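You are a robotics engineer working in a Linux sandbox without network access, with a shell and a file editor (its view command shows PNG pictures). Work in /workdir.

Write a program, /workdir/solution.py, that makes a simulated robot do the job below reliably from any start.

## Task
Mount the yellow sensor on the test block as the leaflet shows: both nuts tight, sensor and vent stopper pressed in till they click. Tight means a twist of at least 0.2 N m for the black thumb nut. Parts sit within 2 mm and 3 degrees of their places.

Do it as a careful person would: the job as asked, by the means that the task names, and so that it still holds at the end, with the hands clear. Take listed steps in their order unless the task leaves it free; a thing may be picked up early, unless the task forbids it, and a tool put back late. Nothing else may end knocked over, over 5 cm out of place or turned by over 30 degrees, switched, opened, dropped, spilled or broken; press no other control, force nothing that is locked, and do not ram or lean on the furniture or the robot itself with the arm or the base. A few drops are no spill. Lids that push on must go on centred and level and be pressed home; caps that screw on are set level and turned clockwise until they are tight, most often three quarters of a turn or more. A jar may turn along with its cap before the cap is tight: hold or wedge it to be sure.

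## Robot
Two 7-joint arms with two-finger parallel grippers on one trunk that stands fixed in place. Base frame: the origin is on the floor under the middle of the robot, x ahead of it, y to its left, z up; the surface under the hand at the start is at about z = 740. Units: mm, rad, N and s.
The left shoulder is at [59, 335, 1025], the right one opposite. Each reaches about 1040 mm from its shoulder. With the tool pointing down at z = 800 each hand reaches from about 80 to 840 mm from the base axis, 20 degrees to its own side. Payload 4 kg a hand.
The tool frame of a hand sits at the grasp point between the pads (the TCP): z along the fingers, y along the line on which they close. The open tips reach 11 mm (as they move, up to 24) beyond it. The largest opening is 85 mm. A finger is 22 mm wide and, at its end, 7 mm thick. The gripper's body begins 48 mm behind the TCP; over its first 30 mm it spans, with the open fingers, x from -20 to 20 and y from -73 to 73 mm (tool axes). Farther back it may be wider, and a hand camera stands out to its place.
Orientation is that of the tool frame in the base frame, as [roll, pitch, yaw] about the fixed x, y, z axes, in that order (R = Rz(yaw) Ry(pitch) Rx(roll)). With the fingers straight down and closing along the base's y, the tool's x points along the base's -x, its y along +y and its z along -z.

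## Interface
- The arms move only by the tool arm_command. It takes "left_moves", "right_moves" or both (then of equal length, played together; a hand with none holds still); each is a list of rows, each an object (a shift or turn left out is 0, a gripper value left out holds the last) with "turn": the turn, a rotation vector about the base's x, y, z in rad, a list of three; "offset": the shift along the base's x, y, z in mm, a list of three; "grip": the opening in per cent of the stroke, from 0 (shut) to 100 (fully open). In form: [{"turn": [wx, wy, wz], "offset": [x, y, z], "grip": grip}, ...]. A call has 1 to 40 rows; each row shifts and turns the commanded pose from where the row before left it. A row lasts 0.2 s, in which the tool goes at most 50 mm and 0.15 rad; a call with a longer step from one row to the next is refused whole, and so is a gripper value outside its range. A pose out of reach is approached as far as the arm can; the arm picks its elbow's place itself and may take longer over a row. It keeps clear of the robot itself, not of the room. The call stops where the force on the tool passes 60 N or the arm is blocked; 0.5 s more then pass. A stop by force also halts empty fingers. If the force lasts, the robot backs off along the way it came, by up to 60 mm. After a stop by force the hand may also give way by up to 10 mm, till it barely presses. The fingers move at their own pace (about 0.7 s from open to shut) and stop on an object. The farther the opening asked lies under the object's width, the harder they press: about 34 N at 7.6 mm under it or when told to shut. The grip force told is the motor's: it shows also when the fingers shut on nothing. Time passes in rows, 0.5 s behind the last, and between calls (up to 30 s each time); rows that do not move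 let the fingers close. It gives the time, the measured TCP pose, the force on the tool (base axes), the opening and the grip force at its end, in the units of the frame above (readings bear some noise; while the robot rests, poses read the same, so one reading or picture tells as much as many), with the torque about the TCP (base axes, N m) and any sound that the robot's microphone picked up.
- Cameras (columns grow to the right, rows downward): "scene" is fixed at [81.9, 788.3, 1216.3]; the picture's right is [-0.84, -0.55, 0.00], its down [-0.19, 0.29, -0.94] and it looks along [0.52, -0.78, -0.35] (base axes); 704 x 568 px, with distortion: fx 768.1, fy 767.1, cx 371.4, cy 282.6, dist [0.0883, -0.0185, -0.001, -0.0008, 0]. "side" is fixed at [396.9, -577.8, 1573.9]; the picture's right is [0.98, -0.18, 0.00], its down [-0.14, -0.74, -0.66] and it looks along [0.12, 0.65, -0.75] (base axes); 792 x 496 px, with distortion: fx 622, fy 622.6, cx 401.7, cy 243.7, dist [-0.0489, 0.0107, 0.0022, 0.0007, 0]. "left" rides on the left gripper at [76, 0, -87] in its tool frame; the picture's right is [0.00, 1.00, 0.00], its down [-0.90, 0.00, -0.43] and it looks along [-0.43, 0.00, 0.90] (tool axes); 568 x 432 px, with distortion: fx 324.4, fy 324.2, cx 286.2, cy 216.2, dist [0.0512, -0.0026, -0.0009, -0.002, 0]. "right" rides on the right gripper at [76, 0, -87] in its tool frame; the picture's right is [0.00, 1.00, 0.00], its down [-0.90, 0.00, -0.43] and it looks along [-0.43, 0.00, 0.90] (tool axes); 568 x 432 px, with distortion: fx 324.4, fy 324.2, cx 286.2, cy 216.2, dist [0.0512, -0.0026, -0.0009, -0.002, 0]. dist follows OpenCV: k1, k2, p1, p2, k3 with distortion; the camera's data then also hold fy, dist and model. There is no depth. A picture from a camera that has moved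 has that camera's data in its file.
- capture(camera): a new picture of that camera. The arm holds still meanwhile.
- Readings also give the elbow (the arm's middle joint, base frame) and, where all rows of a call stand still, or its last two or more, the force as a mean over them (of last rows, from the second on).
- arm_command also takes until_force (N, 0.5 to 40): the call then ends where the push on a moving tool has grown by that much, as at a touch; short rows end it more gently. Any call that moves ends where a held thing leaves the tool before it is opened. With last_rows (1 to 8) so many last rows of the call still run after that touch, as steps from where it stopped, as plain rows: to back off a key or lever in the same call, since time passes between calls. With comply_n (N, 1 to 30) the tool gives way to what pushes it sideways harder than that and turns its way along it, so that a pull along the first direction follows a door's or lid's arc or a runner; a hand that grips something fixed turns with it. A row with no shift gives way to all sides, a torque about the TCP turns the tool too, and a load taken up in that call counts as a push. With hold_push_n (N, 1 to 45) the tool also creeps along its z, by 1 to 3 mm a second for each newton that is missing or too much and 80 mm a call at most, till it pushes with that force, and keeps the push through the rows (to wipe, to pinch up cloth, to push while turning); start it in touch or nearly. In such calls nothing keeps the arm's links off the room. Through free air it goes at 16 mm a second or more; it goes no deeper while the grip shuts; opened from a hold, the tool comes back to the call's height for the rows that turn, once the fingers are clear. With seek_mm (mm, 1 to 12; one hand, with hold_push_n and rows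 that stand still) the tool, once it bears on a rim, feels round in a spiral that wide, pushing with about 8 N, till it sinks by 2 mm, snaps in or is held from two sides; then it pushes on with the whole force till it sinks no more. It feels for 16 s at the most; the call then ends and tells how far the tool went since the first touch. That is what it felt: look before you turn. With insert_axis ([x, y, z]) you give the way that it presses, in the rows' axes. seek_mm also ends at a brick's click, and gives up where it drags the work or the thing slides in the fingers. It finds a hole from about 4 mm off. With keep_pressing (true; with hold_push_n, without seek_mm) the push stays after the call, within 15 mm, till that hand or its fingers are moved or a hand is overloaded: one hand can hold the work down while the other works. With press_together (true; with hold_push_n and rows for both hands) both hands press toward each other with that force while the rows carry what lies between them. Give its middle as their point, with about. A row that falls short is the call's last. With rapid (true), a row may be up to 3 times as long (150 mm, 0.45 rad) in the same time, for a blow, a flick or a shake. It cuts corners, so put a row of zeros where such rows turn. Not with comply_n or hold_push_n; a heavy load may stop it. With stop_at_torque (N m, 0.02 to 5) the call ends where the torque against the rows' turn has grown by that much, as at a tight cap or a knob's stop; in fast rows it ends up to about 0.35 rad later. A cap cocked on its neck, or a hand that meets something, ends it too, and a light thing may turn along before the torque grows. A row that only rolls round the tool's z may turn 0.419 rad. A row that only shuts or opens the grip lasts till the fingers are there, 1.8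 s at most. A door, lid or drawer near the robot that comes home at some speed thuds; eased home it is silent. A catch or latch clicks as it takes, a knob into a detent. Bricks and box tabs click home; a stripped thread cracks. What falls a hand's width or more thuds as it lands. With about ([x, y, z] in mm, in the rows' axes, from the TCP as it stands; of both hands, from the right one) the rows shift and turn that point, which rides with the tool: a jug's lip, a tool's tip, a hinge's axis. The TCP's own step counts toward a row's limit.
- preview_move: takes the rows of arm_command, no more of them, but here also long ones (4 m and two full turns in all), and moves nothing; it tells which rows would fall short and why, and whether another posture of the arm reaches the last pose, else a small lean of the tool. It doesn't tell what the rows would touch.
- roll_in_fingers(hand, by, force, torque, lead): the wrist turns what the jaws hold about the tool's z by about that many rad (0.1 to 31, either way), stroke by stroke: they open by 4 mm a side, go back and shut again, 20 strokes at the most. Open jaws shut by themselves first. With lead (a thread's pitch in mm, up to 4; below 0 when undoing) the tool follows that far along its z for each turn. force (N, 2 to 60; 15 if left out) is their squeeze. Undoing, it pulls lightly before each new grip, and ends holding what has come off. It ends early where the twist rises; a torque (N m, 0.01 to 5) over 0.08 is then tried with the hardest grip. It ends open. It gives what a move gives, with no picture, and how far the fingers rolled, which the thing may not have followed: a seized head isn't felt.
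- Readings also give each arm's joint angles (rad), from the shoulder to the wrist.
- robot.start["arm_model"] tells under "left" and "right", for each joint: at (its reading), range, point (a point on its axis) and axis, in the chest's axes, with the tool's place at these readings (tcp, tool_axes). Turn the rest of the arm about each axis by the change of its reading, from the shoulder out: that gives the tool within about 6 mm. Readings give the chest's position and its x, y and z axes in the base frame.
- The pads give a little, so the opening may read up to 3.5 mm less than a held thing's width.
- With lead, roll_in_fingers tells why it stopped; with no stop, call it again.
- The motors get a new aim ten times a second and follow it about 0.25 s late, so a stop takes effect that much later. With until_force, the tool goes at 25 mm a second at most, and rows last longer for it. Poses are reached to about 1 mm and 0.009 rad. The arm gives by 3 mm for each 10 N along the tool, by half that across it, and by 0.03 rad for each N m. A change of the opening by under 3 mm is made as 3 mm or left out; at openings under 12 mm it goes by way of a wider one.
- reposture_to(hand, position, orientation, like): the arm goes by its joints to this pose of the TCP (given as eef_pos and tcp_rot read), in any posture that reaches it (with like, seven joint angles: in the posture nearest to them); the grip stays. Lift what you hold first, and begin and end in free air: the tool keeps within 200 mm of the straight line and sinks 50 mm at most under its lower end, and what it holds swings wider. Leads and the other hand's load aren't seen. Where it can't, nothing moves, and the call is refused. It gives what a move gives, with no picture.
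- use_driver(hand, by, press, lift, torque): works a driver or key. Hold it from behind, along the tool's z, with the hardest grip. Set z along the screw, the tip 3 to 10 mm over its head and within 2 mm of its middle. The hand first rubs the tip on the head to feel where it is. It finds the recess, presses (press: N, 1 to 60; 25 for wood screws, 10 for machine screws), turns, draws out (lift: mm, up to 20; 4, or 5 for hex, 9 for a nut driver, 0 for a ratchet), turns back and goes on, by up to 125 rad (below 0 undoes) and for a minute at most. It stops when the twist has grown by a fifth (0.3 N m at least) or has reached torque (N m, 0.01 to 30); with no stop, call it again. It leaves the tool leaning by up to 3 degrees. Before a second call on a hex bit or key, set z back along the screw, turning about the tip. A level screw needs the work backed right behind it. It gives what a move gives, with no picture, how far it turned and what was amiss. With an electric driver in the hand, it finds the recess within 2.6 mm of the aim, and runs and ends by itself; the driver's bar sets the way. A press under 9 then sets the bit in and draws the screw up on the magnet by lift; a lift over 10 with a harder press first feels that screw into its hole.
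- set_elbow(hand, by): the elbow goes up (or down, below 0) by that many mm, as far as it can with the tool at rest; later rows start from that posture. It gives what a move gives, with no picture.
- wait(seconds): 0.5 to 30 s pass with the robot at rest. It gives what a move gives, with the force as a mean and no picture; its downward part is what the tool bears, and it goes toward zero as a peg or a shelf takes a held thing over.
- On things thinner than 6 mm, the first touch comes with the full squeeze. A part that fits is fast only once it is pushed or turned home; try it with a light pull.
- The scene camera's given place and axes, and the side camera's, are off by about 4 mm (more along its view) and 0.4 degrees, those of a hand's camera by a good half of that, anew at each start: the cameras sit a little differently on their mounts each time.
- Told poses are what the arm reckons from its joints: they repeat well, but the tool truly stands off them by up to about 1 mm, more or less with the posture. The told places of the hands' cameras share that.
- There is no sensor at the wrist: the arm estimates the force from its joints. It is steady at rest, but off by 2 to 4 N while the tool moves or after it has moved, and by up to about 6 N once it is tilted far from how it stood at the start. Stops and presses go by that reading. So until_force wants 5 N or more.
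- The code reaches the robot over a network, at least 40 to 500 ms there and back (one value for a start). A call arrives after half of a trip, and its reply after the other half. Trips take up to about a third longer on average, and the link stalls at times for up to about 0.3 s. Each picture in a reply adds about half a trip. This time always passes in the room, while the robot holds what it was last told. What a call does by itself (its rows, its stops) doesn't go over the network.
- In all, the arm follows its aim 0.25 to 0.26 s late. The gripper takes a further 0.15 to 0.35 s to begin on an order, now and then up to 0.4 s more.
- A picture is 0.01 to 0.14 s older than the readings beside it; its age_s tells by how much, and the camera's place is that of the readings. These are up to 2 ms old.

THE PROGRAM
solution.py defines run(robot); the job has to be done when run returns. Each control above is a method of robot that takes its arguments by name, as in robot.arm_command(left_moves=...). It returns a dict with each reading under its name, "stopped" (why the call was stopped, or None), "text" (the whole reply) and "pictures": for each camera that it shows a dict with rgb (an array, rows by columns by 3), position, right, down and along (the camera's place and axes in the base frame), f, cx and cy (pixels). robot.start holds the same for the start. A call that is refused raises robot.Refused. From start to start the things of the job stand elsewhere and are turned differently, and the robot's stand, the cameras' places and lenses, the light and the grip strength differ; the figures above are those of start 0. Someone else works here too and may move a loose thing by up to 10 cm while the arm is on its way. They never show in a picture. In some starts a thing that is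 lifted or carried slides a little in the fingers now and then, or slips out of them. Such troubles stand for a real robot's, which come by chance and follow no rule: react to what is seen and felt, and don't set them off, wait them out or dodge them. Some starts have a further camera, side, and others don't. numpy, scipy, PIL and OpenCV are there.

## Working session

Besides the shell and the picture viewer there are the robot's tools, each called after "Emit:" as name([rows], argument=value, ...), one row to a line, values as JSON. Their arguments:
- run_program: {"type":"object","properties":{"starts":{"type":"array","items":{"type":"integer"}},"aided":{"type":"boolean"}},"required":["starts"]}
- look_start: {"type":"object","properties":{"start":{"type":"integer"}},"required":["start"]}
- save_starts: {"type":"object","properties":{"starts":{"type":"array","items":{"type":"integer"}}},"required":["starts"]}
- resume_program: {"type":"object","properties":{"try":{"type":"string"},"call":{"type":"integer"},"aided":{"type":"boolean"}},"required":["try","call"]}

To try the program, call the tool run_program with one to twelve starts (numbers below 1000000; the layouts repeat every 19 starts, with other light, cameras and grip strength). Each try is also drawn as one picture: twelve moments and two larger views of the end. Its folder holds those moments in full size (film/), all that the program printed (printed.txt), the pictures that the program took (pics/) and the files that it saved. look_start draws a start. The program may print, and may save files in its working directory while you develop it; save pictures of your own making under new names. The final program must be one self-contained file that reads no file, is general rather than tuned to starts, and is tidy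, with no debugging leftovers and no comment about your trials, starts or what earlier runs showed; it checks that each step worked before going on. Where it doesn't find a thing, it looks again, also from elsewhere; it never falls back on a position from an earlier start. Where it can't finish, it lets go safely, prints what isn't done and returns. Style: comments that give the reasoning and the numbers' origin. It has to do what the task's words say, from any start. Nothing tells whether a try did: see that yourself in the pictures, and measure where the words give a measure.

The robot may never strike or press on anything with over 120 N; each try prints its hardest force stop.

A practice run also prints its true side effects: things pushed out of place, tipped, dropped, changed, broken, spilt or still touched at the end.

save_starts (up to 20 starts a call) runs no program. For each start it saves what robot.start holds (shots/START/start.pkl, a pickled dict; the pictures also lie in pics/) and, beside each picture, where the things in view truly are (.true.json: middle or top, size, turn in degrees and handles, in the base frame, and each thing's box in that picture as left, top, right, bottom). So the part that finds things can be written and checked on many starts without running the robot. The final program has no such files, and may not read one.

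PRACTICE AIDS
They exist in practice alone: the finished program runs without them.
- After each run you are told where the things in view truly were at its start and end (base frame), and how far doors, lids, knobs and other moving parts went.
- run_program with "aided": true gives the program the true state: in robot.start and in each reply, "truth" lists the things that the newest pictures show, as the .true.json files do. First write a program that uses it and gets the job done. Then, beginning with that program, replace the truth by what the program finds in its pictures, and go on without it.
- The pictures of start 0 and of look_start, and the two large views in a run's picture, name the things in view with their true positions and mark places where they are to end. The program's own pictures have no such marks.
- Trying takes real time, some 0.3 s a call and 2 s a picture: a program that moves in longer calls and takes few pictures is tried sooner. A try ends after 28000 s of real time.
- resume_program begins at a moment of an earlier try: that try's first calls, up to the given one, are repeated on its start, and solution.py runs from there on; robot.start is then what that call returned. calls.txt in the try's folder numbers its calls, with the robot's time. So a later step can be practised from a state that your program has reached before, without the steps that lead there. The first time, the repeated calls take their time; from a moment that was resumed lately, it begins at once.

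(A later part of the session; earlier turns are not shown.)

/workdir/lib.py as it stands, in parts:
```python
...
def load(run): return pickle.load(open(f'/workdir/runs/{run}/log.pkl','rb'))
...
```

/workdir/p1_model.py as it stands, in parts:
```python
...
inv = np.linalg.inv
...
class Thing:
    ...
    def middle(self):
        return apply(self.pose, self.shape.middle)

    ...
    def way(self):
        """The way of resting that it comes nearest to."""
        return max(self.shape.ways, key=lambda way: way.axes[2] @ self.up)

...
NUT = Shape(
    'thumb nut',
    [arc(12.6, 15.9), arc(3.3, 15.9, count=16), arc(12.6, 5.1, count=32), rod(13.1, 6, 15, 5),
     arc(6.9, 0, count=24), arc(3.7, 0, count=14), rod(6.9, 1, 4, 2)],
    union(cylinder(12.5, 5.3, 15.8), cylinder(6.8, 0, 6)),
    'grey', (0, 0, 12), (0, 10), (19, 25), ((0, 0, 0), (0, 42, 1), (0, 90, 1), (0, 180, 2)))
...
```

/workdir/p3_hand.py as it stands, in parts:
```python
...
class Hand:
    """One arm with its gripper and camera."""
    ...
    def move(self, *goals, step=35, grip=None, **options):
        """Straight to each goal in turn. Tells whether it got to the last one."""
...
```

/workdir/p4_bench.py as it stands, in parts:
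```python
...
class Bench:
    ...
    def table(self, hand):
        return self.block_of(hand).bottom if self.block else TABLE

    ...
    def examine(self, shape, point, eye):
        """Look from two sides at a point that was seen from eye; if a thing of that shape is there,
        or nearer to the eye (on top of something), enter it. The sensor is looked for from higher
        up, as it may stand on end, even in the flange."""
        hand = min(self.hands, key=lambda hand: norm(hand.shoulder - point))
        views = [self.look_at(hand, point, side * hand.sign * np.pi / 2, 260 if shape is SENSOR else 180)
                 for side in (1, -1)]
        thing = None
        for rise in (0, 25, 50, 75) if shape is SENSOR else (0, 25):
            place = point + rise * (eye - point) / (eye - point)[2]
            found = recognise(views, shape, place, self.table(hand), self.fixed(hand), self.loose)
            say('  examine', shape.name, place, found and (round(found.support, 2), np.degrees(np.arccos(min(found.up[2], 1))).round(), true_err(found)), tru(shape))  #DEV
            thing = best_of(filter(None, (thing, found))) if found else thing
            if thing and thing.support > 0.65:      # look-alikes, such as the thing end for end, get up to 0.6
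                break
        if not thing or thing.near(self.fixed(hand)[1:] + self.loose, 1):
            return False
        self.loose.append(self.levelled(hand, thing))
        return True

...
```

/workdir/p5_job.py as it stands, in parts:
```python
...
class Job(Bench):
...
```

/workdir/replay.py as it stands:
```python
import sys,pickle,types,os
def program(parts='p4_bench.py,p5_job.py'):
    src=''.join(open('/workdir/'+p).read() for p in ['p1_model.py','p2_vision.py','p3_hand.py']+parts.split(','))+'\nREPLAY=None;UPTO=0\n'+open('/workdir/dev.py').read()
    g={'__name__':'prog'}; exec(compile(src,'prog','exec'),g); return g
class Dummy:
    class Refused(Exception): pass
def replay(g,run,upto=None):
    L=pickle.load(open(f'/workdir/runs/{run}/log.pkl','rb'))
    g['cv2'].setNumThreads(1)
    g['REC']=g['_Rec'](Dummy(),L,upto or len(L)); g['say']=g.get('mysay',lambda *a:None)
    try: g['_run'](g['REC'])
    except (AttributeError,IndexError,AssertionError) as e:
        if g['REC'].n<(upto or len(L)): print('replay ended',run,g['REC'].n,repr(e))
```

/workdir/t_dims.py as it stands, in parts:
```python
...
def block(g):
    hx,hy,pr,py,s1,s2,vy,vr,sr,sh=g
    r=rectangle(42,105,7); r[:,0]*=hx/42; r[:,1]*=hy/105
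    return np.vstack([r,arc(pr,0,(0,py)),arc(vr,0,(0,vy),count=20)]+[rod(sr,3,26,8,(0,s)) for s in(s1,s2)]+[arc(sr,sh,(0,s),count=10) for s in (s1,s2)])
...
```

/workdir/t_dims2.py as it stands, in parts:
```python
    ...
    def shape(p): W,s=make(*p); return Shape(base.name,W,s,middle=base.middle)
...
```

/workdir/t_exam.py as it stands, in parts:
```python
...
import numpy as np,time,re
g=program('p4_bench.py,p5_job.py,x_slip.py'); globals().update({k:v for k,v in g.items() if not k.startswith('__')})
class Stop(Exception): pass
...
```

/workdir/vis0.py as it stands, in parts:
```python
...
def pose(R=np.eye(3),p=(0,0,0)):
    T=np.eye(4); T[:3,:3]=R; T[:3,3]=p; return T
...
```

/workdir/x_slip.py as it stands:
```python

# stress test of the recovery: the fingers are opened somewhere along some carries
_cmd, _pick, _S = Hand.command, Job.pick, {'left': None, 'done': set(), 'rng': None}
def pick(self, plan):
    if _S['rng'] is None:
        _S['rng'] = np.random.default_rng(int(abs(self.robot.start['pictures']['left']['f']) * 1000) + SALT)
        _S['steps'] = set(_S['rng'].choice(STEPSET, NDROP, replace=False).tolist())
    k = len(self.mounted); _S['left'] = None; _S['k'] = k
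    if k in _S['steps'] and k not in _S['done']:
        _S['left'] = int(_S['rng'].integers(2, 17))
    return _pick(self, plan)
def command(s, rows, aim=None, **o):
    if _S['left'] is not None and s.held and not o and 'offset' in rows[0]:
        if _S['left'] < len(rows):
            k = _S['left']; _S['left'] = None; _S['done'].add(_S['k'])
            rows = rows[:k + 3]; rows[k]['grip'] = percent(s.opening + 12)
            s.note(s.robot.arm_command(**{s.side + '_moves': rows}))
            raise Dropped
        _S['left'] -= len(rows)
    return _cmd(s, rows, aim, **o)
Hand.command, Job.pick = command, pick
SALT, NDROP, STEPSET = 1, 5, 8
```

Emit:
run_program(starts=[31,32,33,34,35,36], aided=true)

```text
start 31: the program ran to its end; ended at 1513 s after 337 calls; force stops 0; side effects: none; picture: runs/039_start31/film.png
truly, at the start (base frame, mm): centring ring middle [690.0, 370.0, 745.0], turned -87.0 degrees; adapter flange middle [518.0, 356.0, 755.0], turned -83.0 degrees; claw clamp middle [429.0, 22.0, 749.0], turned -112.0 degrees; claw clamp middle [807.0, -197.0, 749.0], turned 107.0 degrees; black thumb nut middle [593.0, -108.0, 748.0], turned -7.0 degrees; black thumb nut middle [468.0, -60.0, 748.0], turned -85.0 degrees; yellow sensor middle [421.0, 229.0, 756.0], turned 167.0 degrees; vent stopper middle [658.0, -31.0, 749.0], turned -95.0 degrees; red scrap tray middle [610.0, 560.0, 754.0], turned -90.0 degrees; sensor stand middle [720.0, 190.0, 751.0], turned -90.0 degrees
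truly, at the end (base frame, mm): centring ring middle [581.0, 80.0, 776.0], turned -119.0 degrees; adapter flange middle [581.0, 80.0, 793.0], turned -113.0 degrees; claw clamp middle [580.0, 116.0, 783.0], turned 90.0 degrees; claw clamp middle [580.0, 44.0, 783.0], turned -90.0 degrees; black thumb nut middle [703.0, -169.0, 752.0], turned -8.0 degrees; black thumb nut middle [580.0, 122.0, 800.0], turned -92.0 degrees; yellow sensor middle [421.0, 229.0, 756.0], turned 167.0 degrees; vent stopper middle [658.0, -31.0, 749.0], turned -95.0 degrees; silver end plate middle [430.0, -610.0, 755.0], turned -90.0 degrees; red scrap tray middle [610.0, 560.0, 754.0], turned -90.0 degrees; black middle plate middle [430.0, -730.0, 745.0], turned -90.0 degrees; thin stator middle [530.0, -730.0, 749.0], turned -90.0 degrees; thick stator middle [630.0, -730.0, 753.0], turned -90.0 degrees
[42]   PICK FAILED True 58.4 [-0.33  0.13  0.71] (676,309,745 y-77 t0)
[56] DROPPED centring ring [ 70. 181.  25.] (668,284,745 y-78 t0)
[88] DROPPED adapter flange [-47. 221. -13.] (524,326,755 y-83 t0)
[119] DROPPED claw clamp [-37.  27.  57.] (484,131,749 y-108 t180) (807,-197,749 y107 t0)
[255] DROPPED thumb nut [ 2. 12. 58.] (699,-168,753 y-7 t90) (468,-60,748 y-85 t0)
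Stopped: the thumb nut lies where no hand can take it. Not mounted: thumb nut, yellow sensor, vent stopper
cpu 600 calls 337

start 32: the program ran to its end; ended at 1493 s after 401 calls; force stops 0; side effects: none; picture: runs/039_start32/film.png
truly, at the start (base frame, mm): centring ring middle [485.0, -38.0, 745.0], turned -113.0 degrees; adapter flange middle [592.0, 153.0, 755.0], turned -120.0 degrees; claw clamp middle [683.0, -302.0, 749.0], turned -113.0 degrees; claw clamp middle [784.0, -278.0, 749.0], turned 86.0 degrees; black thumb nut middle [712.0, -143.0, 748.0], turned -58.0 degrees; black thumb nut middle [564.0, -246.0, 748.0], turned 179.0 degrees; yellow sensor middle [663.0, 251.0, 756.0], turned -74.0 degrees; vent stopper middle [717.0, 1.0, 749.0], turned 62.0 degrees
truly, at the end (base frame, mm): centring ring middle [630.0, -19.0, 776.0], turned -140.0 degrees; adapter flange middle [630.0, -20.0, 793.0], turned -134.0 degrees; claw clamp middle [630.0, 16.0, 783.0], turned 90.0 degrees; claw clamp middle [630.0, -56.0, 783.0], turned -91.0 degrees; black thumb nut middle [630.0, 22.0, 800.0], turned -63.0 degrees; black thumb nut middle [630.0, -62.0, 800.0], turned -172.0 degrees; yellow sensor middle [630.0, -20.0, 832.0], turned 76.0 degrees; vent stopper middle [630.0, -112.0, 776.0], turned -158.0 degrees; silver end plate middle [480.0, -710.0, 755.0], turned -90.0 degrees; red scrap tray middle [660.0, 460.0, 754.0], turned -90.0 degrees
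[38] DROPPED centring ring [-145.   -4.  -19.] (485,-39,745 y-116 t0)
[72] DROPPED adapter flange [-25. 124.  48.] (596,126,755 y-125 t0)
[108] DROPPED claw clamp [  46. -231.   -7.] (682,-297,749 y-108 t0) (784,-278,749 y86 t0)
[213] DROPPED thumb nut [ -0. -28.  57.] (630,22,800 y-63 t0) (597,-50,787 y-118 t90)
cpu 339 calls 401

start 33: the program crashed; ended at 1496 s after 362 calls; force stops 0; side effects: kf stopper is still touched; picture: runs/039_start33/film.png
truly, at the start (base frame, mm): centring ring middle [453.0, 97.0, 745.0], turned 58.0 degrees; adapter flange middle [562.0, 121.0, 755.0], turned 115.0 degrees; claw clamp middle [696.0, -91.0, 749.0], turned -168.0 degrees; claw clamp middle [699.0, -272.0, 749.0], turned 121.0 degrees; black thumb nut middle [597.0, -332.0, 748.0], turned 177.0 degrees; black thumb nut middle [473.0, -156.0, 748.0], turned 112.0 degrees; yellow sensor middle [660.0, 241.0, 756.0], turned 103.0 degrees; vent stopper middle [713.0, 145.0, 749.0], turned 142.0 degrees; sensor leaflet middle [880.0, -152.0, 873.0], turned -88.0 degrees; red scrap tray middle [610.0, 410.0, 754.0], turned -90.0 degrees
truly, at the end (base frame, mm): centring ring middle [580.0, -70.0, 776.0], turned 67.0 degrees; adapter flange middle [580.0, -70.0, 793.0], turned 89.0 degrees; claw clamp middle [580.0, -35.0, 783.0], turned 90.0 degrees; claw clamp middle [580.0, -106.0, 783.0], turned -90.0 degrees; black thumb nut middle [580.0, -112.0, 800.0], turned 11.0 degrees; black thumb nut middle [580.0, -28.0, 800.0], turned 74.0 degrees; yellow sensor middle [580.0, -70.0, 832.0], turned -65.0 degrees; vent stopper middle [644.0, -18.0, 959.0], turned 147.0 degrees; sensor stand middle [720.0, 40.0, 751.0], turned -90.0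 degrees; sensor leaflet middle [884.0, -153.0, 873.0], turned -89.0 degrees; silver end plate middle [430.0, -760.0, 755.0], turned -90.0 degrees
[38] DROPPED centring ring [-127.  182.  -19.] (453,97,745 y61 t0)
[68] DROPPED adapter flange [-11. 135.  49.] (568,88,755 y101 t0)
[125] DROPPED claw clamp [99.  3. 53.] (691,-91,749 y-171 t0) (699,-272,749 y121 t0)
[212] DROPPED thumb nut [  1. -49.  54.] (573,-232,756 y-3 t76) (580,-28,800 y74 t0)
[347] FLY short [39.41 92.98 97.54] None 0
[352] FLY short [ -98.68 -229.5   197.08] None 0.79
Stopped: row 1 steps farther than a row can; nothing moved. Not mounted: vent stopper
cpu 424 calls 362
Traceback (most recent call last):
  File "solution.py", line 1697, in run
    _run(REC)
    ~~~~^^^^^
  File "solution.py", line 1625, in run
    job.withdraw()
    ~~~~~~~~~~~~^^
  File "solution.py", line 1612, in withdraw
    hand.lower(shifted(hand.aim, (TABLE - hand.aim[2, 3]) * UP), step=4)
    ~~~~~~~~~~^^^^^^^^^^^^^^^^^^^^^^^^^^^^^^^^^^^^^^^^^^^^^^^^^^^^^^^^^^
  File "solution.py", line 787, in lower
    if not self.move(goal, step=step, until_force=8):
           ~~~~~~~~~^^^^^^^^^^^^^^^^^^^^^^^^^^^^^^^^
  File "solution.py", line 775, in move
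    if self.command(rows, some[-1], **options)['stopped']:
       ~~~~~~~~~~~~^^^^^^^^^^^^^^^^^^^^^^^^^^^
  File "solution.py", line 1645, in command
    return _cmd(s, rows, aim, **o)
  File "solution.py", line 758, in command
    reply = self.note(self.robot.arm_command(**{self.side + '_moves': rows}, **options), aim)
                      ~~~~~~~~~~~~~~~~~~~~~~^^^^^^^^^^^^^^^^^^^^^^^^^^^^^^^^^^^^^^^^^^^
  File "solution.py", line 1668, in call
    r = getattr(s._r, name)(**k)
Refused: row 1 steps farther than a row can; nothing moved

start 34: the program ran to its end; ended at 439 s after 167 calls; force stops 0; side effects: none; picture: runs/039_start34/film.png
truly, at the start (base frame, mm): centring ring middle [647.0, 285.0, 745.0], turned -179.0 degrees; adapter flange middle [444.0, 201.0, 755.0], turned -32.0 degrees; claw clamp middle [665.0, -251.0, 749.0], turned -63.0 degrees; claw clamp middle [538.0, -171.0, 749.0], turned 142.0 degrees; black thumb nut middle [484.0, 26.0, 748.0], turned -23.0 degrees; black thumb nut middle [675.0, -62.0, 748.0], turned 67.0 degrees; yellow sensor middle [507.0, 373.0, 756.0], turned -66.0 degrees; vent stopper middle [447.0, 95.0, 749.0], turned -153.0 degrees; sensor stand middle [720.0, 190.0, 751.0], turned -90.0 degrees; red scrap tray middle [610.0, 560.0, 754.0], turned -90.0 degrees
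truly, at the end (base frame, mm): centring ring middle [580.0, 80.0, 776.0], turned 172.0 degrees; adapter flange middle [580.0, 81.0, 793.0], turned -47.0 degrees; claw clamp middle [665.0, -251.0, 749.0], turned -63.0 degrees; claw clamp middle [420.0, 255.0, 757.0], turned 80.0 degrees; black thumb nut middle [484.0, 26.0, 748.0], turned -23.0 degrees; black thumb nut middle [675.0, -62.0, 748.0], turned 67.0 degrees; yellow sensor middle [507.0, 373.0, 756.0], turned -66.0 degrees; vent stopper middle [447.0, 95.0, 749.0], turned -153.0 degrees; silver end plate middle [430.0, -610.0, 755.0], turned -90.0 degrees; red scrap tray middle [610.0, 560.0, 754.0], turned -90.0 degrees; black middle plate middle [430.0, -730.0, 745.0], turned -90.0 degrees; thin stator middle [530.0, -730.0, 749.0], turned -90.0 degrees; thick stator middle [630.0, -730.0, 753.0], turned -90.0 degrees
[38] DROPPED centring ring [ 67. 219. -19.] (647,285,745 y-179 t0)
[67] DROPPED adapter flange [-85.  91.  48.] (450,195,755 y-37 t0)
[119]   PICK FAILED True 37.8 [-0.18  0.8  -0.72] (665,-251,749 y-63 t0) (479,-187,749 y144 t0)
[139] DROPPED claw clamp [-0. 51. 54.] (665,-251,749 y-63 t0) (545,126,783 y-40 t180)
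[156] FLY short [ 41.29 -42.22   2.37] None 0
Stopped: row 1 steps farther than a row can; nothing moved. Not mounted: claw clamp, claw clamp, thumb nut, thumb nut, yellow sensor, vent stopper
cpu 113 calls 167

start 35: the program ran to its end; ended at 1068 s after 227 calls; force stops 0; side effects: none; picture: runs/039_start35/film.png
truly, at the start (base frame, mm): centring ring middle [687.0, 396.0, 745.0], turned -123.0 degrees; adapter flange middle [687.0, 70.0, 755.0], turned 89.0 degrees; claw clamp middle [672.0, -292.0, 749.0], turned -73.0 degrees; claw clamp middle [468.0, -232.0, 749.0], turned 26.0 degrees; black thumb nut middle [657.0, -214.0, 748.0], turned -21.0 degrees; black thumb nut middle [678.0, -112.0, 748.0], turned 174.0 degrees; yellow sensor middle [376.0, 277.0, 756.0], turned -17.0 degrees; vent stopper middle [518.0, 174.0, 749.0], turned -113.0 degrees; sensor stand middle [720.0, 190.0, 751.0], turned -90.0 degrees
truly, at the end (base frame, mm): centring ring middle [580.0, 81.0, 776.0], turned -147.0 degrees; adapter flange middle [525.0, 334.0, 757.0], turned 132.0 degrees; claw clamp middle [672.0, -292.0, 749.0], turned -73.0 degrees; claw clamp middle [468.0, -232.0, 749.0], turned 26.0 degrees; black thumb nut middle [657.0, -214.0, 748.0], turned -21.0 degrees; black thumb nut middle [678.0, -112.0, 748.0], turned 174.0 degrees; yellow sensor middle [376.0, 277.0, 756.0], turned -17.0 degrees; vent stopper middle [518.0, 174.0, 749.0], turned -113.0 degrees; silver end plate middle [430.0, -610.0, 755.0], turned -90.0 degrees; red scrap tray middle [610.0, 560.0, 754.0], turned -90.0 degrees; black middle plate middle [430.0, -730.0, 745.0], turned -90.0 degrees; thin stator middle [530.0, -730.0, 749.0],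 turned -90.0 degrees; thick stator middle [630.0, -730.0, 753.0], turned -90.0 degrees
[38] DROPPED centring ring [107. 331. -19.] (687,397,745 y-125 t0)
[68] DROPPED adapter flange [64.  9. 48.] (651,182,758 y146 t124)
[177]   PICK FAILED False 30.4 [ 0.83 -0.95 31.32] (529,317,757 y131 t124)
[188]   PICK FAILED False 26.4 [-0.5  -1.3  31.49] (527,326,757 y133 t124)
[215]   PICK FAILED False 21.2 [ 0.91 -1.21 33.22] (526,334,757 y132 t124)
Stopped: the adapter flange could not be picked up. Not mounted: adapter flange, claw clamp, claw clamp, thumb nut, thumb nut, yellow sensor, vent stopper
cpu 651 calls 227

start 36: the program ran to its end; ended at 1383 s after 405 calls; force stops 0; side effects: none; picture: runs/039_start36/film.png
truly, at the start (base frame, mm): centring ring middle [593.0, 219.0, 745.0], turned -100.0 degrees; adapter flange middle [798.0, 47.0, 755.0], turned 118.0 degrees; claw clamp middle [739.0, 264.0, 749.0], turned -173.0 degrees; claw clamp middle [604.0, -260.0, 749.0], turned -77.0 degrees; black thumb nut middle [664.0, -116.0, 748.0], turned 106.0 degrees; black thumb nut middle [652.0, -218.0, 748.0], turned -90.0 degrees; yellow sensor middle [560.0, 2.0, 756.0], turned -138.0 degrees; vent stopper middle [610.0, 352.0, 749.0], turned 45.0 degrees
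truly, at the end (base frame, mm): centring ring middle [681.0, 80.0, 776.0], turned -121.0 degrees; adapter flange middle [681.0, 80.0, 793.0], turned 123.0 degrees; claw clamp middle [680.0, 116.0, 783.0], turned 90.0 degrees; claw clamp middle [680.0, 44.0, 783.0], turned -90.0 degrees; black thumb nut middle [680.0, 122.0, 800.0], turned -29.0 degrees; black thumb nut middle [680.0, 38.0, 800.0], turned -101.0 degrees; yellow sensor middle [681.0, 80.0, 832.0], turned 102.0 degrees; vent stopper middle [680.0, -12.0, 776.0], turned -151.0 degrees; silver end plate middle [530.0, -610.0, 755.0], turned -90.0 degrees; black middle plate middle [530.0, -730.0, 745.0], turned -90.0 degrees; red scrap tray middle [710.0, 560.0, 754.0], turned -90.0 degrees; thin stator middle [630.0, -730.0, 749.0], turned -90.0 degrees
[38] DROPPED centring ring [-88. 154. -19.] (593,217,745 y-100 t0)
[70] DROPPED adapter flange [71. -7. 48.] (825,70,755 y96 t0)
[86] DROPPED adapter flange [21. 25. 50.] (768,152,755 y78 t0)
[139] DROPPED claw clamp [ 44. 165.  51.] (734,255,749 y177 t0) (604,-260,749 y-77 t0)
[231] DROPPED thumb nut [-55. -43.  55.] (611,21,748 y-98 t180) (652,-218,748 y-90 t0)
[303] DROPPED thumb nut [ -28. -284.  -14.] (680,122,800 y-29 t0) (653,-218,748 y-91 t0)
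[317] DROPPED thumb nut [-152. -225.    4.] (680,122,800 y-29 t0) (583,-177,748 y-89 t0)
cpu 261 calls 405
```

```bash
cd /workdir
cat > tj.py <<'E'
# tj.py RUN a b : calls with poses, yaw/lean, joints
import pickle,sys,numpy as np
from scipy.spatial.transform import Rotation as R
np.set_printoptions(suppress=True,precision=2,linewidth=200)
L=pickle.load(open(f'/workdir/runs/{sys.argv[1]}/log.pkl','rb'))
for n in range(int(sys.argv[2]),min(int(sys.argv[3])+1,len(L))):
    name,k,r=L[n]
    if name=='capture': continue
    s='left' if 'left_moves' in k or k.get('hand')=='left' else 'right'
    rows=k.get(s+'_moves',[]); M=R.from_euler('xyz',r[s+'_tcp_rot']).as_matrix()
    print(n,s[0],name[:5],len(rows),np.round(sum(np.array(x.get('offset',[0,0,0])) for x in rows)),np.round(r[s+'_eef_pos']),'z',M[:,2],'x',M[:,0],'j',np.array(r[s+'_joint angles']),'w',r[s+'_width'],(r.get('stopped') or '')[:60])
E
tail -8 runs/039_start33/trace.txt | cut -c1-200; python3 tj.py 039_start33 338 362; python3 - <<'E'
import pickle
L=pickle.load(open('/workdir/runs/039_start33/log.pkl','rb')); print(L[0][2]['arm_model']['left']['range'])
for n in range(1,len(L)):
    t=[t for t in L[n][2].get('truth',[]) if 'leaflet' in t['name']]
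    if t and t[0]['centre'][0]>881: print(n,t[0]['centre']); break
E
```

```text
[335]   press 10 None [0.16 0.23 0.34] [-3.3  0.  10.1] (580,-70,833 y-65 t1)
[336]   press 24 snap [ 0.96  0.43 -0.66] [-5.5 -0.5 23. ] (580,-70,832 y-65 t1)
[339]   sits 0.81 [-0.15  0.43  0.4 ] [ 0.24 -0.   -0.  ] (580,-70,832 y-65 t0)
[342] vent stopper left 2.44 [708.97 147.53 749.88] 0.59 err [ 0.6 -1.3  0.9] w 17.8 lean [30. 60.] stage None
[345]   grip 17.6 18.4
[347] FLY short [39.41 92.98 97.54] None 0
[352] FLY short [ -98.68 -229.5   197.08] None 0.79
[357]   in hand 0.7 0.72 0.82 [ 0.82  0.13 -0.05] [-0. -2. -0.] true [ 0.2 -1.2  1.4] (621,-61,1042 y150 t37)
338 r arm_c 2 [0. 2. 3.] [580. -68. 913.] z [-0.  0. -1.] x [0. 1. 0.] j [ 0.27  0.79 -0.39  1.16  0.29  1.24  0.91] w 84.6 
340 r arm_c 14 [-200. -411.  107.] [ 379. -479. 1022.] z [-0. -0. -1.] x [ 0.  1. -0.] j [-0.71  0.15 -0.32  1.78  0.05  1.22  1.95] w 84.6 
341 l arm_c 29 [ 327. -331. -196.] [707. 150. 826.] z [-0.  0. -1.] x [-0.79  0.61  0.  ] j [ 0.51  1.15  0.77  0.79 -0.69  1.4  -2.46] w 84.6 
343 l arm_c 5 [ -8.   7. -25.] [700. 156. 801.] z [ 0.39 -0.32 -0.86] x [-0.66  0.55 -0.5 ] j [ 0.36  0.87  0.36  1.58 -1.21  0.56 -1.62] w 26.1 
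344 l arm_c 9 [ -0.   0. -32.] [700. 157. 768.] z [ 0.39 -0.32 -0.86] x [-0.67  0.55 -0.5 ] j [ 0.32  0.92  0.3   1.58 -1.28  0.5  -1.52] w 26.1 
345 l arm_c 1 [0 0 0] [699. 157. 768.] z [ 0.39 -0.32 -0.86] x [-0.67  0.55 -0.5 ] j [ 0.32  0.92  0.3   1.58 -1.28  0.5  -1.52] w 17.6 
346 l arm_c 3 [0. 0. 8.] [700. 156. 776.] z [ 0.39 -0.32 -0.86] x [-0.67  0.55 -0.5 ] j [ 0.33  0.91  0.32  1.58 -1.26  0.52 -1.55] w 17.6 
347 l arm_c 35 [-137. -318.   43.] [602. -69. 917.] z [ 0.75 -0.09 -0.65] x [ 0.26 -0.87  0.42] j [ 1.39  0.83  0.84  1.72 -3.04 -0.13 -3.08] w 17.6 
348 l arm_c 3 [ 0.  0. 80.] [602. -68. 997.] z [ 0.75 -0.09 -0.65] x [ 0.26 -0.87  0.42] j [ 1.4   0.68  0.85  1.64 -2.99 -0.31 -3.02] w 17.6 
349 l arm_c 1 [0. 0. 0.] [602. -68. 997.] z [ 0.75 -0.09 -0.65] x [ 0.26 -0.87  0.42] j [ 1.4   0.68  0.85  1.64 -2.99 -0.31 -3.02] w 17.6 
350 l arm_c 12 [ -39.  -93. -178.] [600. -74. 990.] z [ 0.76 -0.08 -0.64] x [ 0.3  -0.83  0.46] j [ 1.43  0.72  0.89  1.64 -3.04 -0.3  -3.08] w 17.6 
351 l arm_c 29 [ 100.  231. -197.] [600. -73. 990.] z [ 0.76 -0.09 -0.65] x [ 0.3  -0.83  0.47] j [ 1.41  0.7   0.87  1.65 -3.04 -0.29 -3.07] w 17.6 
352 l arm_c 3 [ 0.  0. 80.] [ 600.  -73. 1070.] z [ 0.76 -0.09 -0.65] x [ 0.3  -0.83  0.47] j [ 1.41  0.59  0.87  1.52 -3.   -0.49 -3.02] w 17.6 
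353 l arm_c 1 [0. 0. 0.] [ 600.  -73. 1070.] z [ 0.76 -0.09 -0.65] x [ 0.3  -0.83  0.47] j [ 1.42  0.59  0.87  1.52 -3.   -0.49 -3.02] w 17.6 
354 l arm_c 30 [  99.  229. -277.] [ 605.  -63. 1062.] z [ 0.74 -0.1  -0.67] x [ 0.37 -0.76  0.53] j [ 1.38  0.58  0.85  1.54 -3.05 -0.47 -3.06] w 17.6 
356 l arm_c 28 [  95.  219. -287.] [ 606.  -63. 1062.] z [ 0.74 -0.1  -0.67] x [ 0.37 -0.76  0.53] j [ 1.37  0.58  0.85  1.54 -3.05 -0.47 -3.06] w 17.6 
357 l arm_c 40 [ 20.  46. -62.] [ 629.  -18. 1045.] z [ 0.65 -0.23 -0.72] x [ 0.48 -0.61  0.63] j [ 0.93  0.45  0.41  1.6  -3.08 -0.38 -3.04] w 17.6 
358 l arm_c 40 [   0.    0. -159.] [630. -16. 982.] z [ 0.66 -0.22 -0.72] x [ 0.46 -0.64  0.62] j [ 0.93  0.53  0.42  1.7  -3.06 -0.21 -3.06] w 17.6 
[[-3.05433, 3.05433], [-2.19911, 2.19911], [-3.05433, 3.05433], [0.03491, 2.53073], [-3.05433, 3.05433], [-2.04204, 2.04204], [-3.05433, 3.05433]]
82 [883.0, -153.0, 873.0]
```

```bash
cd /workdir && tail -7 runs/039_start34/trace.txt | cut -c1-200; python3 tj.py 039_start34 150 167
```

```text
[139] DROPPED claw clamp [-0. 51. 54.] (665,-251,749 y-63 t0) (545,126,783 y-40 t180)
[146]   examine claw clamp [542.89 131.02 775.81] (0.85, np.float64(180.0), array([ 0.4, -1. ,  0.7])) (665,-251,749 y-63 t0) (545,126,783 y-40 t180)
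[148]   sits 0.8 [ 0.26  0.62 -0.12] [ 0.18  0.16 -0.  ] (580,81,793 y-47 t0)
[151] claw clamp right 7.65 [545.77 124.65 780.6 ] 0.92 err [ 0.2 -0.9  0.6] w 30 lean [30. 60.] stage (array([380., 320.]), 1)
[154]   grip 30.0 16.8
[156] FLY short [ 41.29 -42.22   2.37] None 0
[160]   in hand 0.63 0.64 0.87 [ 0.64 -0.08  0.54] [ 0.  -2.8 -0. ] true [-0.4 -1.3  0.3] (665,-251,749 y-63 t0) (418,282,835 y-106 t105)
150 r arm_c 19 [ 165.  606. -165.] [546. 126. 855.] z [ 0. -0. -1.] x [-0.77  0.63 -0.  ] j [ 0.76  1.03  0.04  0.78 -0.03  1.33  1.71] w 85.0 
152 r arm_c 5 [ -2.   1. -22.] [546. 127. 833.] z [ 0.38 -0.32 -0.87] x [-0.67  0.55 -0.5 ] j [1.09 1.1  0.29 0.86 0.28 1.25 1.41] w 37.4 
153 r arm_c 9 [ -0.  -0. -32.] [545. 127. 800.] z [ 0.38 -0.32 -0.87] x [-0.67  0.55 -0.5 ] j [1.09 1.14 0.29 0.89 0.28 1.19 1.38] w 37.4 
154 r arm_c 1 [0 0 0] [545. 127. 800.] z [ 0.38 -0.32 -0.87] x [-0.67  0.55 -0.5 ] j [1.09 1.14 0.28 0.89 0.28 1.19 1.38] w 30.0 
155 r arm_c 10 [ 0.  0. 36.] [545. 126. 837.] z [ 0.38 -0.32 -0.87] x [-0.67  0.55 -0.5 ] j [1.08 1.09 0.28 0.87 0.29 1.25 1.41] w 30.0 
156 r arm_c 24 [-185.  193.  -52.] [401. 278. 787.] z [ 0.79 -0.06 -0.61] x [0.54 0.54 0.64] j [ 1.67  1.25  0.6   1.07  0.45  0.89 -1.22] w 30.0 
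157 r arm_c 3 [ 0.  0. 80.] [401. 278. 840.] z [ 0.79 -0.07 -0.62] x [0.55 0.53 0.64] j [ 1.26  1.15 -0.37  1.05  1.33  1.34 -1.5 ] w 30.0 
158 r repos 0 0 [401. 278. 840.] z [ 0.79 -0.07 -0.62] x [0.55 0.53 0.64] j [ 1.27  1.15 -0.34  1.05  1.31  1.33 -1.49] w 30.0 
159 r arm_c 6 [-41.  42. -56.] [401. 278. 840.] z [ 0.79 -0.07 -0.62] x [0.55 0.53 0.64] j [ 1.27  1.15 -0.34  1.05  1.31  1.33 -1.49] w 30.0 
161 r arm_c 6 [-41.  42. -71.] [401. 278. 840.] z [ 0.79 -0.07 -0.62] x [0.55 0.53 0.64] j [ 1.27  1.15 -0.34  1.05  1.31  1.33 -1.49] w 30.0 
162 r arm_c 40 [-33.  34. -63.] [401. 278. 840.] z [ 0.79 -0.07 -0.62] x [0.55 0.53 0.64] j [ 1.27  1.15 -0.34  1.05  1.31  1.33 -1.49] w 30.0 
163 r arm_c 25 [   0.    0. -100.] [401. 278. 771.] z [ 0.79 -0.07 -0.61] x [0.55 0.53 0.64] j [ 1.29  1.26 -0.3   1.03  1.33  1.26 -1.58] w 30.0 stopped in row 20 (right hand): the force on the tool change
164 r arm_c 1 [0 0 0] [401. 278. 772.] z [ 0.79 -0.07 -0.61] x [0.55 0.53 0.65] j [ 1.29  1.26 -0.3   1.03  1.33  1.27 -1.58] w 40.6 
165 r arm_c 3 [ 0.  0. 20.] [401. 278. 791.] z [ 0.79 -0.07 -0.62] x [0.55 0.53 0.64] j [ 1.29  1.22 -0.3   1.04  1.31  1.28 -1.55] w 40.6 
166 r arm_c 23 [ -21. -757.  229.] [ 379. -478. 1018.] z [ 0.    0.01 -1.  ] x [-0.  1.  0.] j [-1.43  0.68 -1.67  1.77  0.68  1.47  1.23] w 40.6 
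```

```bash
cd /workdir && sed -n '/DROPPED adapter/,$p' runs/039_start35/trace.txt | cut -c1-190 | grep -v "None (" | head -42; python3 tj.py 039_start35 173 178 | cut -c1-250
```

```text
[68] DROPPED adapter flange [64.  9. 48.] (651,182,758 y146 t124)
[83]   examine adapter flange [650.8  201.8  750.71] (0.52, np.float64(124.0), array([-0.3, -0.3,  1.1])) (650,182,758 y145 t124)
[85]   sits 0.78 [-0.2   0.14 -0.21] [0.67 0.45 0.  ] (580,81,776 y-147 t0)
[87]   refit adapter flange 0.47 [-0.83  1.3  -0.  ]
[93]   examine adapter flange [649.25 182.72 750.71] (0.53, np.float64(124.0), array([-0.6, -0.1,  0.8])) (650,182,758 y145 t124)
[93]   examine adapter flange [645.67 174.87 775.71] (0.52, np.float64(124.0), array([-0.6, -0.2,  1. ])) (650,182,758 y145 t124)
[95]   refit adapter flange 0.47 [-0.42  1.15 -0.01]
[101]   examine adapter flange [649.08 182.42 750.71] (0.54, np.float64(124.0), array([-0.7, -0.2,  0.7])) (650,182,758 y145 t124)
[101]   examine adapter flange [645.56 174.46 775.71] (0.54, np.float64(124.0), array([-0.7, -0.3,  0.7])) (650,182,758 y145 t124)
[103]   refit adapter flange 0.48 [-0.57  1.17 -0.01]
[109]   examine adapter flange [649.46 182.91 750.71] (0.53, np.float64(124.0), array([-0.6, -0.5,  0.9])) (650,182,758 y145 t124)
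[109]   examine adapter flange [645.93 174.91 775.71] (0.54, np.float64(124.0), array([-0.6, -0.5,  0.9])) (650,182,758 y145 t124)
[111]   refit adapter flange 0.48 [-0.5   1.14 -0.  ]
[117]   examine adapter flange [649.72 182.67 750.71] (0.55, np.float64(124.0), array([-0.5, -0.2,  1.1])) (650,182,758 y145 t124)
[117]   examine adapter flange [646.15 174.79 775.71] (0.55, np.float64(124.0), array([-0.5, -0.2,  1.1])) (650,182,758 y145 t124)
[119]   refit adapter flange 0.48 [-0.7   1.18 -0.01]
[125]   examine adapter flange [649.19 182.87 750.71] (0.53, np.float64(124.0), array([-0.4, -0.5,  1.3])) (650,182,758 y145 t124)
[125]   examine adapter flange [645.7  174.98 775.71] (0.53, np.float64(124.0), array([-0.4, -0.4,  1.3])) (650,182,758 y145 t124)
[127]   refit adapter flange 0.48 [-0.63  1.54 -0.  ]
[133]   examine adapter flange [649.15 182.81 750.71] (0.54, np.float64(124.0), array([-0.5, -0.3,  0.9])) (650,182,758 y145 t124)
[133]   examine adapter flange [645.46 174.82 775.71] (0.53, np.float64(124.0), array([-0.6, -0.2,  0.8])) (650,182,758 y145 t124)
[135]   refit adapter flange 0.46 [-0.6   1.04  0.01]
[141]   examine adapter flange [649.03 183.23 750.71] (0.53, np.float64(124.0), array([-0.6, -0.1,  1.1])) (650,182,758 y145 t124)
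[141]   examine adapter flange [645.43 175.2  775.71] (0.53, np.float64(124.0), array([-0.4, -0.3,  1.4])) (650,182,758 y145 t124)
[143]   refit adapter flange 0.46 [-0.74  1.06 -0.  ]
[149]   examine adapter flange [649.45 182.86 750.71] (0.53, np.float64(124.0), array([-0.6, -0.2,  1.1])) (650,182,758 y145 t124)
[149]   examine adapter flange [645.84 174.89 775.71] (0.53, np.float64(124.0), array([-0.6, -0.2,  1.2])) (650,182,758 y145 t124)
[151]   refit adapter flange 0.45 [-0.01  0.65  0.  ]
[157]   examine adapter flange [649.51 183.36 750.71] (0.52, np.float64(124.0), array([-0.4, -0.3,  1.4])) (650,182,758 y145 t124)
[157]   examine adapter flange [646.   175.45 775.71] (0.53, np.float64(124.0), array([-0.3, -0.4,  1.5])) (650,182,758 y145 t124)
[159]   refit adapter flange 0.51 [-0.98  1.25 -0.  ]
[159] adapter flange left 6.19 [647.31 190.21 763.48] 0.51 err [-1.8  0.8  0.4] w 55 lean [3. 3.] stage (array([530., 320.]), 1)
[162]   grip 54.8 18.9
[165]   in hand 0.48 0.58 0.59 [-2.05  0.02  0.93] [-0.   0.5  0. ] true [-1.3 -0.7 -0.3] (531,311,783 y137 t124)
[173]   examine adapter flange [530.   320.   763.49] (0.52, np.float64(124.0), array([-1.2,  0.8, -0.4])) (529,313,757 y129 t124)
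[173]   examine adapter flange [530.   320.   788.49] (0.51, np.float64(124.0), array([-1.2,  0.8, -0.4])) (529,313,757 y129 t124)
[175]   refit adapter flange 0.51 [ 0.31 -1.53  0.  ]
[175] adapter flange left 3.52 [526.94 319.69 763.49] 0.51 err [-0.7 -0.6  1.5] w 22.8 lean [34. 55.] stage (array([530., 320.]), 0.5)
[177]   PICK FAILED False 30.4 [ 0.83 -0.95 31.32] (529,317,757 y131 t124)
[184]   examine adapter flange [525.39 317.32 750.71] (0.54, np.float64(124.0), array([-1.1, -0.3,  1.7])) (529,320,757 y132 t124)
[184]   examine adapter flange [530.79 312.67 775.71] (0.54, np.float64(124.0), array([-1. , -0.2,  1.6])) (529,320,757 y132 t124)
[186]   refit adapter flange 0.51 [ 0.03 -0.2   0.  ]
174 l arm_c 2 [-4.  1.  0.] [526. 322. 838.] z [ 0.  0. -1.] x [-0.16  0.99  0.  ] j [ 0.72  0.94  1.24  1.76 -0.97  1.19 -0.91] w 85.2 
176 l arm_c 6 [  5. -24. -39.] [532. 298. 801.] z [-0.1   0.56 -0.83] x [-0.15  0.81  0.56] j [ 1.01  1.33  1.38  1.53 -0.72  1.26 -1.43] w 30.8 
177 l arm_c 9 [ -0.   0. -32.] [532. 297. 799.] z [-0.09  0.55 -0.83] x [-0.15  0.81  0.56] j [ 1.01  1.33  1.38  1.53 -0.72  1.25 -1.43] w 30.4 stopped in row 4 (left hand): the force on the tool changed 
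178 l arm_c 1 [-1.  1.  1.] [531. 300. 799.] z [-0.1   0.55 -0.83] x [-0.15  0.82  0.56] j [ 1.    1.33  1.37  1.53 -0.72  1.26 -1.42] w 30.8 
```

```bash
cd /workdir && sed -n '/DROPPED adapter/,+8p' runs/039_start33/trace.txt | cut -c1-150; python3 tj.py 039_start33 78 83 | cut -c1-200; tail -7 runs/039_start31/trace.txt | cut -c1-200
```

```text
[68] DROPPED adapter flange [-11. 135.  49.] (568,88,755 y101 t0)
[75]   examine adapter flange [568.94  81.03 750.89] None (625,116,755 y101 t0)
[75]   examine adapter flange [571.    67.27 775.89] None (625,116,755 y101 t0)
[80]   examine adapter flange [628.   -28.   750.89] None (625,116,755 y101 t0)
[80]   examine adapter flange [625.68 -33.65 775.89] None (625,116,755 y101 t0)
[85]   examine adapter flange [795.5  51.  750. ] None (625,116,755 y101 t0)
[85]   examine adapter flange [780.76  39.51 775.  ] None (625,116,755 y101 t0)
[93]   examine adapter flange [626.71  24.79 750.76] None (625,116,755 y101 t0)
[93]   examine adapter flange [624.53  31.02 775.76] None (625,116,755 y101 t0)
79 r arm_c 23 [  0. -38.   0.] [628. -48. 861.] z [ 0.  0. -1.] x [-0. -1. -0.] j [ 0.82  1.05  0.95  1.01 -0.8   1.4  -1.62] w 85.0 
81 r arm_c 23 [-248. -433.  159.] [ 378. -480. 1021.] z [ 0.01  0.01 -1.  ] x [-0.    1.    0.01] j [ 0.04  0.14  0.57  1.81 -0.09  1.21  2.13] w 85.0 
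82 l arm_c 18 [ 397. -424. -197.] [778.  57. 820.] z [ 0.24 -0.09 -0.97] x [-0.01 -1.    0.09] j [ 0.47  1.16  0.39  0.67 -0.4   1.1   1.36] w 85.0 
[322]   in hand 0.68 0.69 0.69 [-0.39 -0.    0.17] [ 0.   0.5 -0. ] true [-0.  -0.1  0.3] (703,-169,752 y-8 t90) (580,123,824 y-56 t1)
[324]   lowered [ 0.17  0.02 -0.92] [ 0.4 -0.5  0.8]
[327]   rolled 13.963  None (703,-169,752 y-8 t90) (580,122,804 y-142 t0)
[329]   rolled 12.566  None (703,-169,752 y-8 t90) (580,122,802 y-143 t0)
[331]   rolled 11.816 the twist at the wrist rose to None (703,-169,752 y-8 t90) (580,122,800 y-88 t0)
[333]   rolled 0.035 the twist at the wrist rose to None (703,-169,752 y-8 t90) (580,122,800 y-92 t0)
[336]   sits 0.82 [ 0.27  0.06 -0.63] [-0.05  0.1   0.  ] (703,-169,752 y-8 t90) (580,122,800 y-92 t0)
```

```bash
cd /workdir && grep -A12 "DROPPED thumb" runs/039_start31/trace.txt | cut -c1-170 | grep -v "None (" | head; grep -c examine runs/039_start31/trace.txt; cat > t_nut.py <<'E'
from replay import *
import numpy as np,pickle
g=program('p4_bench.py,p5_job.py,x_slip.py'); globals().update({k:v for k,v in g.items() if not k.startswith('__')})
_plan=Job.plan
def plan(self,thing,seat):
    p=_plan(self,thing,seat)
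    if p is None and thing.shape is NUT:
        print(g['REC'].n,'no plan',thing.pose.round(2),thing.way.handlings,thing.bottom-self.table(self.hands[1]),[(t.shape.name,t.middle.round()) for t in self.loose],flush=True)
        pickle.dump((thing.pose,self.block.pose,self.clutter,self.bare,[(t.shape.name,t.pose) for t in self.loose],[(t.shape.name,t.pose) for t in self.mounted]),open('v/nut.pkl','wb'))
        os._exit(0)
    return p
Job.plan=plan
replay(g,'039_start31')
E
timeout 570 python3 t_nut.py
```

```text
[255] DROPPED thumb nut [ 2. 12. 58.] (699,-168,753 y-7 t90) (468,-60,748 y-85 t0)
31
```

```bash
cd /workdir && sed -n '/DROPPED thumb/,$p' runs/039_start31/trace.txt | cut -c1-130 | grep -v -E " (775|815)\.[0-9 ]*\] None" | head -20; grep -n "def " t_plan2.py; sed -n 1,40p t_plan2.py
```

```text
[255] DROPPED thumb nut [ 2. 12. 58.] (699,-168,753 y-7 t90) (468,-60,748 y-85 t0)
[262]   examine thumb nut [595.39 115.15 791.04] None (703,-169,752 y-8 t90) (468,-60,748 y-85 t0)
[262]   examine thumb nut [595.65  96.22 816.04] None (703,-169,752 y-8 t90) (468,-60,748 y-85 t0)
[266]   examine thumb nut [585.87  29.74 791.04] None (703,-169,752 y-8 t90) (468,-60,748 y-85 t0)
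[266]   examine thumb nut [586.94  18.14 816.04] None (703,-169,752 y-8 t90) (468,-60,748 y-85 t0)
[271]   examine thumb nut [ 788.67 -101.33  750.  ] None (703,-169,752 y-8 t90) (468,-60,748 y-85 t0)
[280]   examine thumb nut [594.32  41.42 791.04] None (703,-169,752 y-8 t90) (468,-60,748 y-85 t0)
[280]   examine thumb nut [592.14  65.7  816.04] None (703,-169,752 y-8 t90) (468,-60,748 y-85 t0)
[284]   examine thumb nut [590.06 131.62 791.04] None (703,-169,752 y-8 t90) (468,-60,748 y-85 t0)
[284]   examine thumb nut [588.46 143.71 816.04] None (703,-169,752 y-8 t90) (468,-60,748 y-85 t0)
[288]   examine thumb nut [618.    29.   791.04] None (703,-169,752 y-8 t90) (468,-60,748 y-85 t0)
[288]   examine thumb nut [612.62  54.96 816.04] None (703,-169,752 y-8 t90) (468,-60,748 y-85 t0)
[292]   examine thumb nut [618.62 150.48 763.63] None (703,-169,752 y-8 t90) (468,-60,748 y-85 t0)
[292]   examine thumb nut [613.86 158.78 788.63] None (703,-169,752 y-8 t90) (468,-60,748 y-85 t0)
[297]   examine thumb nut [626.2  -36.   751.04] None (703,-169,752 y-8 t90) (468,-60,748 y-85 t0)
[297]   examine thumb nut [620.86  -7.43 776.04] None (703,-169,752 y-8 t90) (468,-60,748 y-85 t0)
[302]   examine thumb nut [796.  27. 750.] None (703,-169,752 y-8 t90) (468,-60,748 y-85 t0)
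[306]   examine thumb nut [793.43  -2.29 750.  ] None (703,-169,752 y-8 t90) (468,-60,748 y-85 t0)
[311]   examine thumb nut [788. -55. 750.] (0.58, np.float64(77.0), array([ 93.7, 130.6,   0.3])) (703,-169,752 y-8 t90) (468,-60,
[311]   examine thumb nut [764.79 -24.46 775.  ] (0.52, np.float64(106.0), array([ 83.3, 164.7,   8.3])) (703,-169,752 y-8 t90) (4
2:def desc(p): return f"{p.hand.side[0]} c{p.cost:.1f} h{p.hold.cost:.1f} w{p.hold.width} lean {np.degrees([norm(yaw_and_lean(q)[1]) for q in (p.pick,p.place)]).round()} gap {b.clearance(p.hand,p.pick,p.hold.points,[t for t in b.loose+b.fixed(p.hand) if t is not p.thing]):.1f} strain {p.hand.strain(p.pick):.2f} {p.hand.strain(p.place):.2f} at {p.thing.middle[:2].round()} stage {p.stage and (p.stage.middle[:2].round(),p.stage.way.handlings)}"
__name__='x'; exec(open('t_plan.py').read())
def desc(p): return f"{p.hand.side[0]} c{p.cost:.1f} h{p.hold.cost:.1f} w{p.hold.width} lean {np.degrees([norm(yaw_and_lean(q)[1]) for q in (p.pick,p.place)]).round()} gap {b.clearance(p.hand,p.pick,p.hold.points,[t for t in b.loose+b.fixed(p.hand) if t is not p.thing]):.1f} strain {p.hand.strain(p.pick):.2f} {p.hand.strain(p.place):.2f} at {p.thing.middle[:2].round()} stage {p.stage and (p.stage.middle[:2].round(),p.stage.way.handlings)}"
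for s in (4,6,13,16):
    b=bench(s)
    for st in STEPS[:-1]:
        c=[t for t in b.loose if t.shape is st.shape]
        if c: b.loose.remove(c[0])
        b.mounted.append(Thing(st.shape,st.seat))
    th=[t for t in b.loose if t.shape is STOPPER][0]
    for k in range(3):
        p=b.plan(th,STEPS[-1].seat); print(s,desc(p))
        if not p.stage: break
        th.pose=p.stage.pose
rng=np.random.default_rng(0)
for i,st in enumerate(STEPS):
  if i in (3,5): continue
  for w in st.shape.ways[1:]:
    out=[];t0=time.time()
    for s,where in ((0,'t'),(2,'t'),(7,'t'),(0,'b'),(2,'b')):
        b=bench(s)
        for q in STEPS[:i]:
            c=[t for t in b.loose if t.shape is q.shape]
            if c: b.loose.remove(c[0])
            b.mounted.append(Thing(q.shape,q.seat))
        b.loose.remove([t for t in b.loose if t.shape is st.shape][0])
        for _ in range(500):
            xy=b.block.middle[:2]+(rng.uniform(-120,120,2) if where=='t' else rng.uniform(-1,1,2)*(28,90))
            th=st.shape.resting(xy,rng.uniform(0,6.3),740 if where=='t' else 774,w)
            if min(o.distance(th.cloud).min() for o in b.loose+b.fixed(b.hands[0]))>-0.1: break
        b.loose.append(th); out.append(chain(b,th,shifted(st.seat,st.proud*UP)))
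    print(st.shape.name,w.axes[2],' | '.join(out),f'{time.time()-t0:.0f}s')
```

```bash
cd /workdir
cat > t_dump.py <<'E'
# dump the inputs of the search's wide views: t_dump.py RUN...
from replay import *
import numpy as np,pickle,re
g=program('p4_bench.py,p5_job.py,x_slip.py'); globals().update({k:v for k,v in g.items() if not k.startswith('__')})
_rec,_spot,_chg,_look,_search=recognise,spot,changes,Hand.look,Job.search
def look(s):
    v=_look(s); v.n=g['REC'].n; v.side=s.side; v.opening=s.opening; return v
Hand.look=look
ST={}
def search(self,shape,near):
    ST['job']=self; ST['near']=near; return _search(self,shape,near)
Job.search=search
def rec(*a):
    return _rec(*a) if g['REC'].n in FOUND else None
def chg(view,before,shape,block,known):
    L=g['REC'].log; pic=lambda v:(L[v.n][2]['pictures'][v.side],v.opening,inv(v.told)@v.camera)
    tr=next(L[k][2]['truth'] for k in range(view.n,0,-1) if 'truth' in L[k][2])
    OUT.append(dict(run=RUN,n=view.n,view=pic(view),before=pic(before),shape=shape.name,block=block.pose,known=[(t.shape.name,t.pose) for t in known],truth=[t for t in tr if shape.name in t['name']],near=ST['near'],bare=np.packbits(ST['job'].bare),seen=np.packbits(ST['job'].seen)))
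    return _chg(view,before,shape,block,known)
g['recognise'],g['changes']=rec,chg
for RUN in sys.argv[1:]:
    OUT=[]; _S.update({'left': None, 'done': set(), 'rng': None})
    FOUND={int(re.match(r'\[(\d+)',l).group(1)) for l in open(f'runs/{RUN}/trace.txt') if 'examine' in l and 'np.float' in l}
    try: replay(g,RUN)
    except Exception as e: print(RUN,repr(e))
    pickle.dump(OUT,open(f'obs/search_{RUN}.pkl','wb')); print(RUN,len(OUT),g['REC'].n,flush=True)
E
mkdir -p old3; cp p?_*.py old3/; (python3 t_dump.py 039_start31 039_start33 039_start36 > v/d0.txt 2>&1 & python3 t_dump.py 039_start32 039_start34 039_start35 > v/d1.txt 2>&1; wait); cat v/d0.txt v/d1.txt
```

```text
Still running in the background as job /tmp/bash_jobs.1000/748e58b971c9 (pid 8006).
```

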